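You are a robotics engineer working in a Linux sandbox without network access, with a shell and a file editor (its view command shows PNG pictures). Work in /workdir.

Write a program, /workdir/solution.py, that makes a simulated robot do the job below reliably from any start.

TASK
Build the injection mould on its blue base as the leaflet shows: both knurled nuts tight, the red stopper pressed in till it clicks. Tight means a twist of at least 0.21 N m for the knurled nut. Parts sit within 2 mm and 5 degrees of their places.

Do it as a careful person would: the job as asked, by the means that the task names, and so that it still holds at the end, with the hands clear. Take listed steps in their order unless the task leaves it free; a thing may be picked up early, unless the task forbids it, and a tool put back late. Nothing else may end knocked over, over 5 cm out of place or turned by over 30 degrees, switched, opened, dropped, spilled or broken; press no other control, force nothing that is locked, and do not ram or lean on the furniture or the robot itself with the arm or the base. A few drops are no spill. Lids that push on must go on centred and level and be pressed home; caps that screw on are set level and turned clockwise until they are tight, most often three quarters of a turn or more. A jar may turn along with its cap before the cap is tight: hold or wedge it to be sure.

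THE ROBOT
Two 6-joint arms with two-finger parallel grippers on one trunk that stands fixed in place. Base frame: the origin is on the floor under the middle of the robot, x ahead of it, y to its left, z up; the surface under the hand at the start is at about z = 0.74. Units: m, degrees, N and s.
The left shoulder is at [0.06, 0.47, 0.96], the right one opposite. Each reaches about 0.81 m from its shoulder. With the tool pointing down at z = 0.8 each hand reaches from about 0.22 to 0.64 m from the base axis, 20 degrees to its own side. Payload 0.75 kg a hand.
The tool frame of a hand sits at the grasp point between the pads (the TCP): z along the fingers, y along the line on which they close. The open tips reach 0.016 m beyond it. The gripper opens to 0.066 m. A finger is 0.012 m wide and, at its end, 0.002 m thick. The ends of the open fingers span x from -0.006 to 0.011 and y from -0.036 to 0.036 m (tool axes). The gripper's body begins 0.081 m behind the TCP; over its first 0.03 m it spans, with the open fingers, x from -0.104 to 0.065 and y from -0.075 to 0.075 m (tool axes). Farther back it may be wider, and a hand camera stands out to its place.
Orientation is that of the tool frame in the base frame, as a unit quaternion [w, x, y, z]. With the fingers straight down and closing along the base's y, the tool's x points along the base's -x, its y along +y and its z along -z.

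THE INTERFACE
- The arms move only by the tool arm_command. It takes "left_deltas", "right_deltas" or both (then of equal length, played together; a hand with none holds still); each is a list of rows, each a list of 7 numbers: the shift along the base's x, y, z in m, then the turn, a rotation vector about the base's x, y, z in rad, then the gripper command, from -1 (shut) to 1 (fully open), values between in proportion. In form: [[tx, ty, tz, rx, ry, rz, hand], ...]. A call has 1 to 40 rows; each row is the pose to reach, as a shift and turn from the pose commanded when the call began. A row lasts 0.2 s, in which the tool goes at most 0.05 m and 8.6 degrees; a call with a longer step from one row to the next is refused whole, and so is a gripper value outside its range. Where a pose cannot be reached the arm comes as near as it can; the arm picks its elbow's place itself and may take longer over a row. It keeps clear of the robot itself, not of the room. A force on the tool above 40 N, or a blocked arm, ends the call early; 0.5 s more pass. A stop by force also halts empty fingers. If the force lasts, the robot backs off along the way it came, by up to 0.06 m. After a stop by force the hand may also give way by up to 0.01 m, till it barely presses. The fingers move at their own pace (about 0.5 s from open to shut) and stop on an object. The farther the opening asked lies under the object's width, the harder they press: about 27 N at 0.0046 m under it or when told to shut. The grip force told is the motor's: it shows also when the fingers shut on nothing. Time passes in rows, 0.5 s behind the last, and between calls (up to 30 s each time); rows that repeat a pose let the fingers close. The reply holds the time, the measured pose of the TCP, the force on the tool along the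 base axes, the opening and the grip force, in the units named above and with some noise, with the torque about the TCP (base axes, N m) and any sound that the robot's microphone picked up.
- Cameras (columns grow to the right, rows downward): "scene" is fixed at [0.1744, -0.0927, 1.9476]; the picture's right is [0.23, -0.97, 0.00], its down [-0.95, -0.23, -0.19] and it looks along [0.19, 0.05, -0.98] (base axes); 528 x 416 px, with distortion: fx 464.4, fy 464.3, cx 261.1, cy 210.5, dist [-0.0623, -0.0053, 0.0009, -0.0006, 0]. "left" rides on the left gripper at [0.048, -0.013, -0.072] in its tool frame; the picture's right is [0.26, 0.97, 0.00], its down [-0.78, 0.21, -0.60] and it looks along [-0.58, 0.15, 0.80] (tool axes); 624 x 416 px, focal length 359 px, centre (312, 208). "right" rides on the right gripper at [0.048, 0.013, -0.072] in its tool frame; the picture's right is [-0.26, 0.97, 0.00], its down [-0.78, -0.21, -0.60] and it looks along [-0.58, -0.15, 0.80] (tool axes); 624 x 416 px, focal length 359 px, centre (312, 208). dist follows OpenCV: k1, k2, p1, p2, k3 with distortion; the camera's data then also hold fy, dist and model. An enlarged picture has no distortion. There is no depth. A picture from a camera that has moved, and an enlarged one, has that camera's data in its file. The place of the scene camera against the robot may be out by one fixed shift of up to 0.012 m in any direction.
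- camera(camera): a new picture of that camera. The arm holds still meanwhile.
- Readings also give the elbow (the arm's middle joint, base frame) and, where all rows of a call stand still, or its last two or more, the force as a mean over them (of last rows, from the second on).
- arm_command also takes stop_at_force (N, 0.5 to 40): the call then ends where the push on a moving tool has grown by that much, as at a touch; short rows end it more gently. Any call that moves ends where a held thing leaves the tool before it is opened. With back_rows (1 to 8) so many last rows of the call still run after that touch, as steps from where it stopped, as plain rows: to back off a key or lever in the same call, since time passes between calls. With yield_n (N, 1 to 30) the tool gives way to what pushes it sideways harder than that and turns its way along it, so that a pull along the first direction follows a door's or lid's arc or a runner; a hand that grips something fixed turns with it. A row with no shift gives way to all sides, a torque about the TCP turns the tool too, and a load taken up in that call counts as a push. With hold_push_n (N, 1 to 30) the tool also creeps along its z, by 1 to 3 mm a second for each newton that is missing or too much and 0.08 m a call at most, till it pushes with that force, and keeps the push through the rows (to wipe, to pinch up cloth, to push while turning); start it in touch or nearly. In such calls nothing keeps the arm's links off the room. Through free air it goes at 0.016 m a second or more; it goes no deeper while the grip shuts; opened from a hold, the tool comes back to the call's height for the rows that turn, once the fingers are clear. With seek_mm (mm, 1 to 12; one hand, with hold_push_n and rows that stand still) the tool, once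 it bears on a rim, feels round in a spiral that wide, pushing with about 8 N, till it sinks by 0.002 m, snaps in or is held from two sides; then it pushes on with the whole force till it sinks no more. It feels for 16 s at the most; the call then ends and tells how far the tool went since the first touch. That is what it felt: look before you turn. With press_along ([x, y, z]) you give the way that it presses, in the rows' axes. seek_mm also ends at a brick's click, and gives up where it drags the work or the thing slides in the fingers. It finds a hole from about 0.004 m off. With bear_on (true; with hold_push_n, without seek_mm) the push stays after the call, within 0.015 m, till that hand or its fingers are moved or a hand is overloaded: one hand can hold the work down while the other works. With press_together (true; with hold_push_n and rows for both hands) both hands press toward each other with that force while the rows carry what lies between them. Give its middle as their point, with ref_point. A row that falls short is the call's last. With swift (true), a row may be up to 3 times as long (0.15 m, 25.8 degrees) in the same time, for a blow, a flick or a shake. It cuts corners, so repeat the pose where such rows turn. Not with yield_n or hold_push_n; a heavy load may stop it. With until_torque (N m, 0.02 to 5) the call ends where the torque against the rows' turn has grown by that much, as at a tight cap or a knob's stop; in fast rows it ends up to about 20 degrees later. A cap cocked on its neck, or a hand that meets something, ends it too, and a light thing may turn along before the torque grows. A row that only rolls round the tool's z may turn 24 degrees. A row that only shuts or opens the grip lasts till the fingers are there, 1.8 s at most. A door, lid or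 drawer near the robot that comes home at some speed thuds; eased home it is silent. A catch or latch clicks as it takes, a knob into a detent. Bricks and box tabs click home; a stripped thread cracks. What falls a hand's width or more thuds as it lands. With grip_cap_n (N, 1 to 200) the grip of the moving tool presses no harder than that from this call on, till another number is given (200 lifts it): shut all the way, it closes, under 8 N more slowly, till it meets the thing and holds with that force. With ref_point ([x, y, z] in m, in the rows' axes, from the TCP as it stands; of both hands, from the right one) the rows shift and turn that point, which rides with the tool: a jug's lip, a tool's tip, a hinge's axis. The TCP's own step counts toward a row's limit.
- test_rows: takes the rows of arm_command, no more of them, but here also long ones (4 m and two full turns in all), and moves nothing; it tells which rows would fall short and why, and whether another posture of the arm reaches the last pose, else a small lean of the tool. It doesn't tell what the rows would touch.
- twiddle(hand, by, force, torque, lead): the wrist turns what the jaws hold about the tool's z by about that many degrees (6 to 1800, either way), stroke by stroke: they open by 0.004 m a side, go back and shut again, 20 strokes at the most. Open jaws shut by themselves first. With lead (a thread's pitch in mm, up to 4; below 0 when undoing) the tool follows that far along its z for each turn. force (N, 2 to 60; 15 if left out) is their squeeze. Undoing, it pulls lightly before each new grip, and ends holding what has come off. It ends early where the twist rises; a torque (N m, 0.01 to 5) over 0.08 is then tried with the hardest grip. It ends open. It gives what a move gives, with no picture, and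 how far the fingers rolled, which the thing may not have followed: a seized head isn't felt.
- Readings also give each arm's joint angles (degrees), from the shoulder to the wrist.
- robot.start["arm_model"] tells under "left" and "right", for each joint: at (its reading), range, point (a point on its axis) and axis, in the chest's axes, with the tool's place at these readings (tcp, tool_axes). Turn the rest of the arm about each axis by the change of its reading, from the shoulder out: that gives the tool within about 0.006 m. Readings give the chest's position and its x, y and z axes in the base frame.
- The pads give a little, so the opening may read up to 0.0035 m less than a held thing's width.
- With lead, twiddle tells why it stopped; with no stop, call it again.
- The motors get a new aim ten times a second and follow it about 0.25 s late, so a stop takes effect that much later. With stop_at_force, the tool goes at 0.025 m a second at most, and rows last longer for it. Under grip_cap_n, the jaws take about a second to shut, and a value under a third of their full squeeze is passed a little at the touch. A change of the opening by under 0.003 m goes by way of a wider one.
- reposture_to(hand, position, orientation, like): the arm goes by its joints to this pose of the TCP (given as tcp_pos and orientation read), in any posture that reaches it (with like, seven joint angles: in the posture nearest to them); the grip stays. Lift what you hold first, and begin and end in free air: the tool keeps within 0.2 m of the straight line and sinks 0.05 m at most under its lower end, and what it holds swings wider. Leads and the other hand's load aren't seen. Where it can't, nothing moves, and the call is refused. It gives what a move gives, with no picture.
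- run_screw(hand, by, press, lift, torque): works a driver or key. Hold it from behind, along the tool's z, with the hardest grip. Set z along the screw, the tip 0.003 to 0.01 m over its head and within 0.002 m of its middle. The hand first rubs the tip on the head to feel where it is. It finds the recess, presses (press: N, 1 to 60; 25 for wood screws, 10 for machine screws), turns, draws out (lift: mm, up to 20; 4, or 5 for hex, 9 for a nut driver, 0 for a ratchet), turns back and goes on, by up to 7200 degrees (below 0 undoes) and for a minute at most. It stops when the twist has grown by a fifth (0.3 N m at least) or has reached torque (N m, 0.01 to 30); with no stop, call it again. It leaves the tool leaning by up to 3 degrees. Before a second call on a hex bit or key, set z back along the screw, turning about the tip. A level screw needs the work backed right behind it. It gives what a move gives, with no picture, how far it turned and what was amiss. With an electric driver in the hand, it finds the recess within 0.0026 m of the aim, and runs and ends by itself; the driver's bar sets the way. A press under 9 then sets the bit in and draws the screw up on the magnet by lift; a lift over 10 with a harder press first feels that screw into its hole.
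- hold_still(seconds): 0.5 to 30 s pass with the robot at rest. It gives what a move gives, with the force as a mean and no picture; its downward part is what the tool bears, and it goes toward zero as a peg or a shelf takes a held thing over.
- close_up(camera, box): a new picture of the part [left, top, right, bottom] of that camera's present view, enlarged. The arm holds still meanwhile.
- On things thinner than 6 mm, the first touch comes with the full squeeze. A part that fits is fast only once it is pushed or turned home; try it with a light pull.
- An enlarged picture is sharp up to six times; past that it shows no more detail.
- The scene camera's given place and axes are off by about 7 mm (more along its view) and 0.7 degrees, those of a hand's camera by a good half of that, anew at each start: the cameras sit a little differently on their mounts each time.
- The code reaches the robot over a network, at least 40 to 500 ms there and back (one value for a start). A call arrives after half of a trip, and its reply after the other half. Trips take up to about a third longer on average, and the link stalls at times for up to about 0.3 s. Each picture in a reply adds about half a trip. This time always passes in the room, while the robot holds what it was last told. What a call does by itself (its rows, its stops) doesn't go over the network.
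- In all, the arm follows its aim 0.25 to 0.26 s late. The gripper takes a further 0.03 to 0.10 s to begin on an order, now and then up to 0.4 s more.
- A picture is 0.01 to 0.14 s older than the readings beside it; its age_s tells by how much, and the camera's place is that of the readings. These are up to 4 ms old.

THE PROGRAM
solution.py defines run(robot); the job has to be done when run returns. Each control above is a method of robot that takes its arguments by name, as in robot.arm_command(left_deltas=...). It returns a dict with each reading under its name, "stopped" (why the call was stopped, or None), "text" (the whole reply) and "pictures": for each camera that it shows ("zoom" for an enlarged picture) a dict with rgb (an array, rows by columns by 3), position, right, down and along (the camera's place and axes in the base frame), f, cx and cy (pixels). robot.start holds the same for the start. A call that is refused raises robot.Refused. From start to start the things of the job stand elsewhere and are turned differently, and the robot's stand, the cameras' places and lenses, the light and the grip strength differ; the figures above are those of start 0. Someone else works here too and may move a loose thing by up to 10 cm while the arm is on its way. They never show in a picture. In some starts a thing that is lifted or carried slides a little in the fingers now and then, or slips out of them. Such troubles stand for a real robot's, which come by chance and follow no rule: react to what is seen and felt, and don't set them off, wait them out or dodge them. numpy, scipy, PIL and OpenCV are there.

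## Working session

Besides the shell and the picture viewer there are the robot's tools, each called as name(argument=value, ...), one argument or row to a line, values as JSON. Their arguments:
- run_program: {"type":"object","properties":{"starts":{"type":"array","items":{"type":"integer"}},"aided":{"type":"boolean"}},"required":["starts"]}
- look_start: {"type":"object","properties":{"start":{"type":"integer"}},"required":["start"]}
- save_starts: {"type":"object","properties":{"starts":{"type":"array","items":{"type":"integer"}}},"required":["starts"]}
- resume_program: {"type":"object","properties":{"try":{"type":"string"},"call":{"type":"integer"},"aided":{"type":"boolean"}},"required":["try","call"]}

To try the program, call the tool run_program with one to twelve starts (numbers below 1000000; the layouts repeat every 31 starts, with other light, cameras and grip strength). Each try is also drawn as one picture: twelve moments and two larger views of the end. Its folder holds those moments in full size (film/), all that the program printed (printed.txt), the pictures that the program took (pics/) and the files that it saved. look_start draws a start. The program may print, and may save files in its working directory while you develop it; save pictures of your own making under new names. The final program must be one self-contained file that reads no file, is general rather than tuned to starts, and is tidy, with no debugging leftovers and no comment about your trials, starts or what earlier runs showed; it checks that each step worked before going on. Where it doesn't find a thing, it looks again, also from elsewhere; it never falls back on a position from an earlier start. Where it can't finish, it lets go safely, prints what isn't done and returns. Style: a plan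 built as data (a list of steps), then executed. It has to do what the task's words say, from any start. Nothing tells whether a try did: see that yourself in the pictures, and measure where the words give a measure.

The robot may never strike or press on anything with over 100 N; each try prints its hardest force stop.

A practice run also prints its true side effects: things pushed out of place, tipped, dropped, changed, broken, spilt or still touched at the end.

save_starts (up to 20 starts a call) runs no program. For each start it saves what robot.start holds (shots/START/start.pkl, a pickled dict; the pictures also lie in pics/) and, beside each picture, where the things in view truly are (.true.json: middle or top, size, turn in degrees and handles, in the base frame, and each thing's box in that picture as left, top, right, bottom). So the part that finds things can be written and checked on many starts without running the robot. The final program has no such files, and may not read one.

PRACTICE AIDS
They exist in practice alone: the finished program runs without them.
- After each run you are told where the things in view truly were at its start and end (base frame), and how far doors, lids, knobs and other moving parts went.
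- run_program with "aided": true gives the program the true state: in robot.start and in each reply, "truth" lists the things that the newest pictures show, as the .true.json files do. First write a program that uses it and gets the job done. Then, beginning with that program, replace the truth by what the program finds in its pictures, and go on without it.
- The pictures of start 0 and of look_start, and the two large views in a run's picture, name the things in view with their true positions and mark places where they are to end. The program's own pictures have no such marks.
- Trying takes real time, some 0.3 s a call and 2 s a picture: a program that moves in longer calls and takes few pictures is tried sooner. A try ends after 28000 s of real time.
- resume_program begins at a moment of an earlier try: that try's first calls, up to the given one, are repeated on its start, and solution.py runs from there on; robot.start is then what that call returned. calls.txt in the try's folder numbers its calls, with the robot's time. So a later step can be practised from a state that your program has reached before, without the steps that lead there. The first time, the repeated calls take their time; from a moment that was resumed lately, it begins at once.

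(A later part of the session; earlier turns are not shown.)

```bash
cd /workdir && ls -la . src dev && wc -l src/*.py
```

```text
.:
total 136
drwxr-xr-x  8 agent agent  4096 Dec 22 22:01 .
drwxr-xr-x 22 root  root   4096 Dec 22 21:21 ..
drwxr-xr-x  2 agent agent  4096 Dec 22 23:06 dev
-rw-r--r--  1 agent agent   799 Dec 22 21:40 lay.py
-rw-r--r--  1 agent agent   583 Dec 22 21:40 mont.py
drwxr-xr-x  2 agent agent  4096 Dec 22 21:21 pics
drwxr-xr-x 41 agent agent  4096 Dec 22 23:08 runs
drwxr-xr-x 33 agent agent  4096 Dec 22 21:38 shots
-rw-r--r--  1 agent agent 87611 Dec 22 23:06 solution.py
drwxr-xr-x  2 agent agent  4096 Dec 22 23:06 src
drwxr-xr-x  3 agent agent  4096 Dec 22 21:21 start0

dev:
total 76
drwxr-xr-x 2 agent agent 4096 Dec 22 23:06 .
drwxr-xr-x 8 agent agent 4096 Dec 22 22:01 ..
-rw-r--r-- 1 agent agent 1751 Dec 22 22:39 findtest.py
-rw-r--r-- 1 agent agent 1088 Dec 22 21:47 kin0.py
-rwxr-xr-x 1 agent agent  215 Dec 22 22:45 mk.sh
-rwxr-xr-x 1 agent agent  220 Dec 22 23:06 n.sh
-rw-r--r-- 1 agent agent 1455 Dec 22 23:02 plantest.py
-rw-r--r-- 1 agent agent 1992 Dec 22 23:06 rec.py
-rw-r--r-- 1 agent agent  424 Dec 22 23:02 sub.py
-rw-r--r-- 1 agent agent 6461 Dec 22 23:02 tools.py
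-rw-r--r-- 1 agent agent  905 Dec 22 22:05 trays.py
-rw-r--r-- 1 agent agent 1255 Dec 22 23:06 v.py
-rw-r--r-- 1 agent agent 1276 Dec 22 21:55 vis0.py
-rw-r--r-- 1 agent agent 2161 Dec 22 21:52 x0.py
-rw-r--r-- 1 agent agent 1121 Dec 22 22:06 x1.py
-rw-r--r-- 1 agent agent  672 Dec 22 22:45 x2.py
-rw-r--r-- 1 agent agent  873 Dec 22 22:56 x3.py
-rw-r--r-- 1 agent agent  263 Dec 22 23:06 x4.py

src:
total 112
drwxr-xr-x 2 agent agent  4096 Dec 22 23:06 .
drwxr-xr-x 8 agent agent  4096 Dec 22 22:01 ..
-rw-r--r-- 1 agent agent  2585 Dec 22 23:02 a_geom.py
-rw-r--r-- 1 agent agent  7944 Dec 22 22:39 b_shape.py
-rw-r--r-- 1 agent agent  9250 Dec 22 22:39 c_view.py
-rw-r--r-- 1 agent agent  5698 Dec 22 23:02 d_kin.py
-rw-r--r-- 1 agent agent  2203 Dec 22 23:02 e_bench.py
-rw-r--r-- 1 agent agent  3593 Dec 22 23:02 e_parts.py
-rw-r--r-- 1 agent agent  7429 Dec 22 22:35 f_calib.py
-rw-r--r-- 1 agent agent 11578 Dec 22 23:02 g_find.py
-rw-r--r-- 1 agent agent  5686 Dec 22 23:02 h_arm.py
-rw-r--r-- 1 agent agent  9443 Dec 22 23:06 i_plan.py
-rw-r--r-- 1 agent agent  3304 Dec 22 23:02 j_scene.py
-rw-r--r-- 1 agent agent  1716 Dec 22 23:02 k_steps.py
-rw-r--r-- 1 agent agent 14927 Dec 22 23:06 l_hand.py
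   99 src/a_geom.py
  143 src/b_shape.py
  177 src/c_view.py
  104 src/d_kin.py
   46 src/e_bench.py
   53 src/e_parts.py
  139 src/f_calib.py
  220 src/g_find.py
  112 src/h_arm.py
  146 src/i_plan.py
   62 src/j_scene.py
   34 src/k_steps.py
  283 src/l_hand.py
 1618 total
```

```bash
cd /workdir && cat src/a_geom.py src/b_shape.py src/c_view.py
```

```text
"""Builds the injection mould on its blue base with two arms, guided by their cameras."""
import functools
import itertools
from collections import namedtuple

import cv2
import numpy as np
from scipy.optimize import least_squares
from scipy.spatial import ConvexHull
from scipy.spatial.transform import Rotation

MM = 1e-3
DEG = np.pi / 180
X, Y, Z = np.eye(3)


# ---------------------------------------------------------------- rigid motions

def rot(vector):
    return cv2.Rodrigues(np.array(vector, float))[0]


def rotvec(matrix):
    sine = np.array([matrix[2, 1] - matrix[1, 2], matrix[0, 2] - matrix[2, 0], matrix[1, 0] - matrix[0, 1]]) / 2
    angle = np.arctan2(norm(sine), (matrix[0, 0] + matrix[1, 1] + matrix[2, 2] - 1) / 2)
    return unit(sine) * angle if angle < 3 else Rotation.from_matrix(matrix[:3, :3]).as_rotvec()


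def pose(turn=None, place=(0, 0, 0)):
    frame = np.eye(4)
    if turn is not None:
        frame[:3, :3] = turn
    frame[:3, 3] = place
    return frame


def shift(place):
    return pose(None, place)


def inv(frame):
    return pose(frame[:3, :3].T, -frame[:3, :3].T @ frame[:3, 3])


def carry(frame, points):
    return np.asarray(points, float) @ frame[:3, :3].T + frame[:3, 3]


def nudge(frame, step):
    """The frame shifted by step[:3] and turned about its own origin by step[3:]."""
    return pose(rot(step[3:]) @ frame[:3, :3], frame[:3, 3] + step[:3])


def gap(frame, other):
    """The step that nudges other onto frame."""
    return np.r_[frame[:3, 3] - other[:3, 3], rotvec(frame[:3, :3] @ other[:3, :3].T)]


def about(point, vector):
    turn = rot(vector)
    return pose(turn, point - turn @ point)


def norm(vector):
    return float(np.linalg.norm(vector))


def unit(vector):
    return np.asarray(vector, float) / max(norm(vector), 1e-12)


def skew(v):
    return np.array([[0, -v[2], v[1]], [v[2], 0, -v[0]], [-v[1], v[0], 0]])


def heading(vector):
    return float(np.arctan2(vector[1], vector[0]))


def towards(angle):
    return np.array([np.cos(angle), np.sin(angle), 0])


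def wrap(angle, period=2 * np.pi):
    return (angle + period / 2) % period - period / 2


def angle_between(a, b):
    return float(np.arccos(np.clip(unit(a) @ unit(b), -1, 1)))


def swing(a, b):
    """The shortest rotation vector that takes direction a to direction b."""
    return unit(np.cross(a, b)) * angle_between(a, b)


def stiffness(*spreads):
    """The information matrix of a pose known to so many mm along and degrees about x, y and z."""
    return np.diag(1 / (np.array(spreads) * np.repeat([MM, DEG], 3)) ** 2)


# ---------------------------------------------------------------- shapes

PLAIN, PRINTED, FINE, COARSE = range(4)  # a chamfer shows as two fine edges from nearby, as one coarse edge from afar


class Shape:
    """Edges and solids of a thing in its own frame; the builders take millimetres."""

    def __init__(self):
        self.edges = np.zeros((0, 14))  # point, tangent, both face normals, length, style
        self.hulls = []                 # corners, face planes
        self.rods = []                  # x, y, radius, bottom, top

    def _add(self, points, tangents, first, second, length, style=PLAIN):
        columns = [np.broadcast_to(c, points.shape) for c in (points, tangents, first, second)]
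        extra = np.tile([length * MM, style], (len(points), 1))
        self.edges = np.vstack([self.edges, np.hstack([columns[0] * MM, *columns[1:], extra])])
        return self

    def line(self, a, b, first=Z, second=Z, style=PLAIN):
        a, b = np.array(a, float), np.array(b, float)
        count = int(np.clip(norm(b - a) / (5 if style == PRINTED else 2.5), 4, 40))
        along = (np.arange(count)[:, None] + 1) / (count + 1)
        return self._add(a + along * (b - a), unit(b - a), first, second, norm(b - a) / count, style)

    def circle(self, x, y, radius, z, first=(0, 1), second=(0, 1), style=PLAIN):
        """The faces that meet at the circle have normals (outward, upward)."""
        count = int(np.clip(radius * (2 if style == PRINTED else 5), 16, 56))
        out = spokes(count)
        return self._add([x, y, z] + radius * out, np.cross(Z, out), first[0] * out + first[1] * Z,
                         second[0] * out + second[1] * Z, 2 * np.pi * radius / count, style)

    def hull(self, corners):
        corners = np.array(corners, float) * MM
        self.hulls.append((corners, np.unique(ConvexHull(corners).equations.round(7), axis=0)))
        return self

    def block(self, length, width, height, at=(0, 0, 0)):
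        half = np.array([length, width, height]) / 2
        centre, axes = at + half * Z, np.eye(3)
        for k, i, j in ((0, 1, 2), (1, 2, 0), (2, 0, 1)):
            for a, b in itertools.product((-1, 1), repeat=2):
                middle = centre + half * (a * axes[i] + b * axes[j])
                self.line(middle - half * axes[k], middle + half * axes[k], a * axes[i], b * axes[j])
        return self.hull(centre + half * list(itertools.product((-1, 1), repeat=3)))

    def holes(self, places, diameter, top=None, bottom=None, chamfer=0):
        for (x, y), (z, way) in itertools.product(places, ((top, 1), (bottom, -1))):
            rims = ((0, 1, FINE), (1, 0, FINE), (0.3, 0.5, COARSE)) if chamfer else ((0, 0, PLAIN),)
            for wider, deeper, style in rims if z is not None else ():
                self.circle(x, y, diameter / 2 + wider * chamfer, z - way * deeper * chamfer, (0, way), (0, way), style)
        return self

    def rod(self, diameter, bottom, top, chamfers=(0, 0), places=((0, 0),)):
        """An upright cylinder; an end whose chamfer is None shows no edge."""
        radius = diameter / 2
        for x, y in places:
            for z, way, chamfer in ((bottom, -1, chamfers[0]), (top, 1, chamfers[1])):
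                if chamfer:
                    self.circle(x, y, radius, z - way * chamfer, (1, 0), (0.7, 0.7 * way), FINE)
                    self.circle(x, y, radius - chamfer, z, (0, way), (0.7, 0.7 * way), FINE)
                if chamfer is not None:
                    self.circle(x, y, radius - 0.3 * chamfer, z - 0.4 * way * chamfer, (1, 0), (0, way), COARSE if chamfer else PLAIN)
            self.rods.append(np.array([x, y, radius, bottom + (chamfers[0] or 0), top - (chamfers[1] or 0)]) * MM)
        return self

    def print_on(self, at, frames, rings):
        for x, y, a, b in frames:
            for side in (-1, 1):
                self.line(np.add(at, (x - a / 2, y + side * b / 2, 0)), np.add(at, (x + a / 2, y + side * b / 2, 0)), style=PRINTED)
                self.line(np.add(at, (x + side * a / 2, y - b / 2, 0)), np.add(at, (x + side * a / 2, y + b / 2, 0)), style=PRINTED)
        for x, y, diameter in rings:
            self.circle(at[0] + x, at[1] + y, diameter / 2, at[2], style=PRINTED)
        return self

    def join(self, other, frame):
        """Adds another shape that stands upright at that pose."""
        turn, e = frame[:3, :3], other.edges
        turned = (e[:, 3:12].reshape(-1, 3) @ turn.T).reshape(-1, 9)
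        self.edges = np.vstack([self.edges, np.c_[carry(frame, e[:, :3]), turned, e[:, 12:]]])
        self.hulls += [(carry(frame, corners), planes @ inv(frame)) for corners, planes in other.hulls]
        self.rods += [np.r_[carry(frame, (x, y, 0))[:2], radius, np.add(ends, frame[2, 3])] for x, y, radius, *ends in other.rods]
        return self

    def solids(self):
        """The corner points of each solid."""
        return [corners for corners, _ in self.hulls] + [
            np.vstack([[x, y, z] + radius * spokes(16) for z in (bottom, top)]) for x, y, radius, bottom, top in self.rods]

    def skin(self):
        """Points along the edges and all over the cylinders."""
        rings = [[x, y, z] + radius * spokes(24) for x, y, radius, bottom, top in self.rods for z in np.arange(bottom, top, 4 * MM)]
        return np.vstack([self.edges[self.edges[:, 13] != COARSE, :3], *self.solids(), *rings])

    def hides(self, points, eye, grow=-0.25 * MM):
        """Which of the points the solids cover for an eye; all in this shape's frame."""
        ray = eye - points
        ray[np.abs(ray) < 1e-9] = 1e-9
        hidden = np.zeros(len(points), bool)
        for _, planes in self.hulls:
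            rate = planes[:, :3] @ ray.T
            cross = (grow - planes[:, 3:] - planes[:, :3] @ points.T) / rate
            hidden |= np.where(rate < 0, cross, 0).max(0, initial=0) < np.where(rate > 0, cross, 1).min(0, initial=1)
        if self.rods:
            x, y, radius, bottom, top = np.array(self.rods).T[:, :, None]
            x, y, flat = points[:, 0] - x, points[:, 1] - y, (ray[:, :2] ** 2).sum(1)
            middle = -(x * ray[:, 0] + y * ray[:, 1]) / flat
            square = middle ** 2 - (x ** 2 + y ** 2 - (radius + grow) ** 2) / flat
            half = np.sqrt(np.maximum(square, 0))
            a, b = (bottom - grow - points[:, 2]) / ray[:, 2], (top + grow - points[:, 2]) / ray[:, 2]
            enter = np.maximum(np.maximum(middle - half, np.minimum(a, b)), 0)
            hidden |= ((square > 0) & (enter < np.minimum(np.minimum(middle + half, np.maximum(a, b)), 1))).any(0)
        return hidden

    def outline(self, eye, nearby):
        """Rows of point, tangent, length and style for the edges that face an eye in this frame."""
        e = self.edges[self.edges[:, 13] != (COARSE if nearby else FINE)]
        sight = eye - e[:, :3]
        sight /= np.linalg.norm(sight, axis=1)[:, None]
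        facing = np.maximum((sight * e[:, 6:9]).sum(1), (sight * e[:, 9:12]).sum(1)) > 0.05
        rows = [e[facing][:, [0, 1, 2, 3, 4, 5, 12, 13]]]
        for x, y, radius, bottom, top in self.rods:
            off = eye[:2] - [x, y]
            if norm(off) > 1.3 * radius:
                count = int(np.clip((top - bottom) / (1.5 * MM), 3, 24))
                for side in (-1, 1):
                    way = heading(off) + side * np.arccos(radius / norm(off))
                    row = np.tile([x + radius * np.cos(way), y + radius * np.sin(way), 0, 0, 0, -side,
                                   (top - bottom) / count, 0], (count, 1))
                    row[:, 2] = bottom + (top - bottom) * (np.arange(count) + 0.5) / count
                    rows.append(row)
        return np.vstack(rows)


def spokes(count):
    angles = np.arange(count) * 2 * np.pi / count
    return np.c_[np.cos(angles), np.sin(angles), 0 * angles]


def pair(x, y=0):
    return sorted({(a * x, b * y) for a in (-1, 1) for b in (-1, 1)})


# ---------------------------------------------------------------- pictures and edge fitting

class View:
    """A picture, the pose of its camera, and the fingers that stand before the lens."""

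    def __init__(self, picture, frame, fingers=Shape(), mount=np.eye(4), backdrop=None):
        self.rgb = np.ascontiguousarray(picture["rgb"], np.uint8)
        self.focal = float(picture["f"])
        self.centre = np.array([picture["cx"], picture["cy"]]) - 0.5
        self.size = np.array(self.rgb.shape[1::-1])
        self.frame, self.fingers, self.mount, self.backdrop, self.masks = frame, fingers, mount, backdrop, {}
        self.tone = cv2.GaussianBlur(self.rgb.astype(np.float32) + 25, (0, 0), 0.7)
        self.free = 1 - cv2.dilate(self.silhouette(fingers, frame @ inv(mount)), np.ones((9, 9), np.uint8))

    @property
    def eye(self):
        return self.frame[:3, 3]

    def pixels(self, points):
        local = carry(inv(self.frame), points)
        return self.centre + self.focal * local[..., :2] / np.maximum(local[..., 2:], 1e-4)

    def rays(self, pixels):
        flat = (np.asarray(pixels, float) - self.centre) / self.focal
        return np.concatenate([flat, np.ones(flat.shape[:-1] + (1,))], -1) @ self.frame[:3, :3].T

    def on_level(self, pixels, z):
        rays = self.rays(pixels)
        return self.eye + rays * (z - self.eye[2]) / np.minimum(rays[..., 2:], -1e-3)

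    def holds(self, pixels, border=3):
        return np.all((pixels >= border) & (pixels < self.size - 1 - border), -1)

    def silhouette(self, shape, frame):
        mask = np.zeros(self.rgb.shape[:2], np.uint8)
        for corners in shape.solids():
            corners = carry(frame, corners)
            depths = (corners - self.eye) @ self.frame[:3, 2] - 0.012
            front, back = depths > 0, depths <= 0
            if front.any():
                share = (depths[front, None] / (depths[front, None] - depths[back]))[..., None]
                cuts = corners[front, None] * (1 - share) + corners[back] * share
                fill(mask, self.pixels(np.vstack([corners[front], cuts.reshape(-1, 3)])), 1)
        return mask

    def sample(self, image, pixels):
        pixels = pixels.astype(np.float32)
        return cv2.remap(image, pixels[..., 0], pixels[..., 1], cv2.INTER_LINEAR, borderMode=cv2.BORDER_REPLICATE)


def fill(image, points, value):
    """Paints the convex hull of the points."""
    points = np.round(np.clip(points, -2e4, 2e4) * 8).astype(np.int32)
    return cv2.fillConvexPoly(image, cv2.convexHull(points), value, shift=3)


def camera_frame(picture):
    axes = np.array([picture["right"], picture["down"], picture["along"]], float).T
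    return pose(Rotation.from_matrix(axes).as_matrix(), picture["position"])


class Trace:
    """The edges of a shape at some pose as a view should show them, and what it shows across each."""

    def __init__(self, view, shape, frame, screens=()):
        eye = carry(inv(frame), view.eye)
        rows = shape.outline(eye, view.focal * MM > 2.8 * norm(eye))
        rows = rows[view.holds(view.pixels(carry(frame, rows[:, :3])))]
        for other, place in ((view.fingers, view.frame @ inv(view.mount)), *screens):
            rows = rows[~other.hides(carry(inv(place) @ frame, rows[:, :3]), carry(inv(place), view.eye), 0.8 * MM)]
        rows = rows[~shape.hides(rows[:, :3], eye)]
        points = carry(frame, rows[:, :3])
        self.view, self.local, self.printed = view, rows[:, :3], rows[:, 7] == PRINTED
        self.pixels = view.pixels(points)
        run = (view.pixels(carry(frame, rows[:, :3] + 1e-4 * rows[:, 3:6])) - self.pixels) / 1e-4
        speed = np.maximum(np.linalg.norm(run, axis=1), 1e-6)
        self.along = run / speed[:, None]
        self.across = self.along[:, ::-1] * [-1, 1]
        self.weight = np.minimum(speed * rows[:, 6] / 5, 1)

    def strengths(self, reach):
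        """The edge at each whole pixel from -reach to reach across the outline: as it is, and against the brightness."""
        steps = np.arange(-reach - 3, reach + 4)[None, :, None]
        grid = self.pixels[:, None] + steps * self.across[:, None]
        before, tone, after = (self.view.sample(self.view.tone, grid + k * self.along[:, None]) for k in (-1.3, 0, 1.3))
        tone = (before + tone + after) / 3
        step, slant, red = tone[:, 4:-2] - tone[:, 2:-4], (after - before)[:, 3:-3], tone[..., 0]
        step, slant = np.einsum("ijk,ijk->ij", step, step), np.einsum("ijk,ijk->ij", slant, slant)
        ridge = np.maximum(red[:, 3:-3] - (red[:, 6:] + red[:, :-6]) / 2, 0) ** 2
        plain = np.where(self.printed[:, None], ridge, step)
        return np.sqrt(plain), np.sqrt(np.maximum(plain - 1.5 * slant, 0)) * 3 / (tone[:, 3:-3] @ np.ones(3, np.float32))

    def search(self, reach):
        """Keeps the places and merits of the edges that lie within reach across the outline."""
        plain, relative = self.strengths(reach + 1)
        left, middle, right, relative = plain[:, :-2], plain[:, 1:-1], plain[:, 2:], relative[:, 1:-1]
        peak = (middle >= left) & (middle > right) & (relative > 0.045)
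        self.offsets = np.arange(-reach, reach + 1) + (right - left) / np.maximum(4 * middle - 2 * left - 2 * right, 1e-6) * peak
        nearby = cv2.dilate(relative, np.ones((1, 9), np.uint8))
        self.merits = peak * relative ** 2 / (relative ** 2 + 0.09 ** 2 + (0.3 * nearby) ** 2)

    def misses(self, frame, width):
        """For each point the way in pixels to its likeliest edge, and how far that is to be trusted."""
        moved = ((self.view.pixels(carry(frame, self.local)) - self.pixels) * self.across).sum(1)
        ways = self.offsets - moved[:, None]
        trust = self.merits / (1 + (ways / width) ** 2) ** 2
        best = np.arange(len(ways)), trust.argmax(1)
        return ways[best], trust[best]

    def slopes(self, frame):
        """Pixels across the outline for each component of a nudge of the shape."""
        view = self.view
        points = carry(frame, self.local)
        local = carry(inv(view.frame), points)
        push = np.c_[self.across, -(self.across * local[:, :2]).sum(1) / local[:, 2]] * view.focal / local[:, 2:]
        push = push @ view.frame[:3, :3].T
        return np.c_[push, np.cross(points - frame[:3, 3], push)]


Fit = namedtuple("Fit", "frame score support information")


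def fit(shape, start, views, prior, expected=None, screens=(), reaches=(10, 5, 3)):
    """Pulls a shape onto the edges in the views, tied to the expected pose with the prior information."""
    expected = start if expected is None else expected
    frame, result = start, Fit(start, 0.0, 0.0, np.zeros((6, 6)))
    for reach in reaches:
        traces = [t for t in (Trace(v, shape, frame, screens) for v in views) if len(t.pixels) > 5]
        if not traces:
            return Fit(frame, 0.0, 0.0, np.zeros((6, 6)))
        for trace in traces:
            trace.search(reach)
        for width in reach * np.array([1.0, 0.7, 0.5, 0.4]):
            information, pull = np.zeros((6, 6)), np.zeros(6)
            for trace in traces:
                ways, trust = trace.misses(frame, width)
                slopes = trace.slopes(frame)
                weighted = slopes.T * trust * trace.weight / (0.8 * width) ** 2
                information += weighted @ slopes
                pull += weighted @ ways
            frame = nudge(frame, np.linalg.solve(information + prior, pull - prior @ gap(frame, expected)))
        support = sum((t.misses(frame, 2.0)[1] * t.weight).sum() for t in traces)
        result = Fit(frame, support / (sum(t.weight.sum() for t in traces) + 2), support, information)
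    return result


def slides(shape, frame, view, reach, screens=(), count=1):
    """The shifts square to the line of sight, within reach pixels, that lay most of the outline on edges."""
    trace = Trace(view, shape, frame, screens)
    if len(trace.pixels) < 6:
        return [np.zeros(3)]
    stride = max(1, int(reach / 14))
    span = int(reach * 1.42) + 2
    strength = trace.strengths(span)[1]
    merit = (strength ** 2 / (strength ** 2 + 0.15 ** 2)).astype(np.float32)
    merit = cv2.blur(cv2.dilate(merit, np.ones((1, 2 * stride + 1), np.uint8)), (2 * stride + 1, 1))
    steps = np.arange(-int(reach), int(reach) + 1, stride)
    moves = np.stack(np.meshgrid(steps, steps), -1).reshape(-1, 2)
    index = np.round(trace.across @ moves.T).astype(int) + span
    scores = trace.weight @ np.take_along_axis(merit, index, 1)
    depth = np.mean(carry(inv(view.frame) @ frame, trace.local)[:, 2])
    found = []
    for _ in range(count):
        move = moves[scores.argmax()]
        found.append(view.frame[:3, :2] @ move * depth / view.focal)
        scores[np.linalg.norm(moves - move, axis=1) < 4 * stride + 2] = -1
    return found


def locate(shape, guess, view, prior, spread, screens=(), count=2):
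    """The best fit of a shape that lies within about spread (m) of the guess."""
    reach = min(90, spread * view.focal / norm(guess[:3, 3] - view.eye))
    fits = [fit(shape, shift(way) @ guess, [view], prior, guess, screens, (14, 8, 4, 3))
            for way in slides(shape, guess, view, reach, screens, count)]
    return max(fits, key=lambda f: f.score)
```

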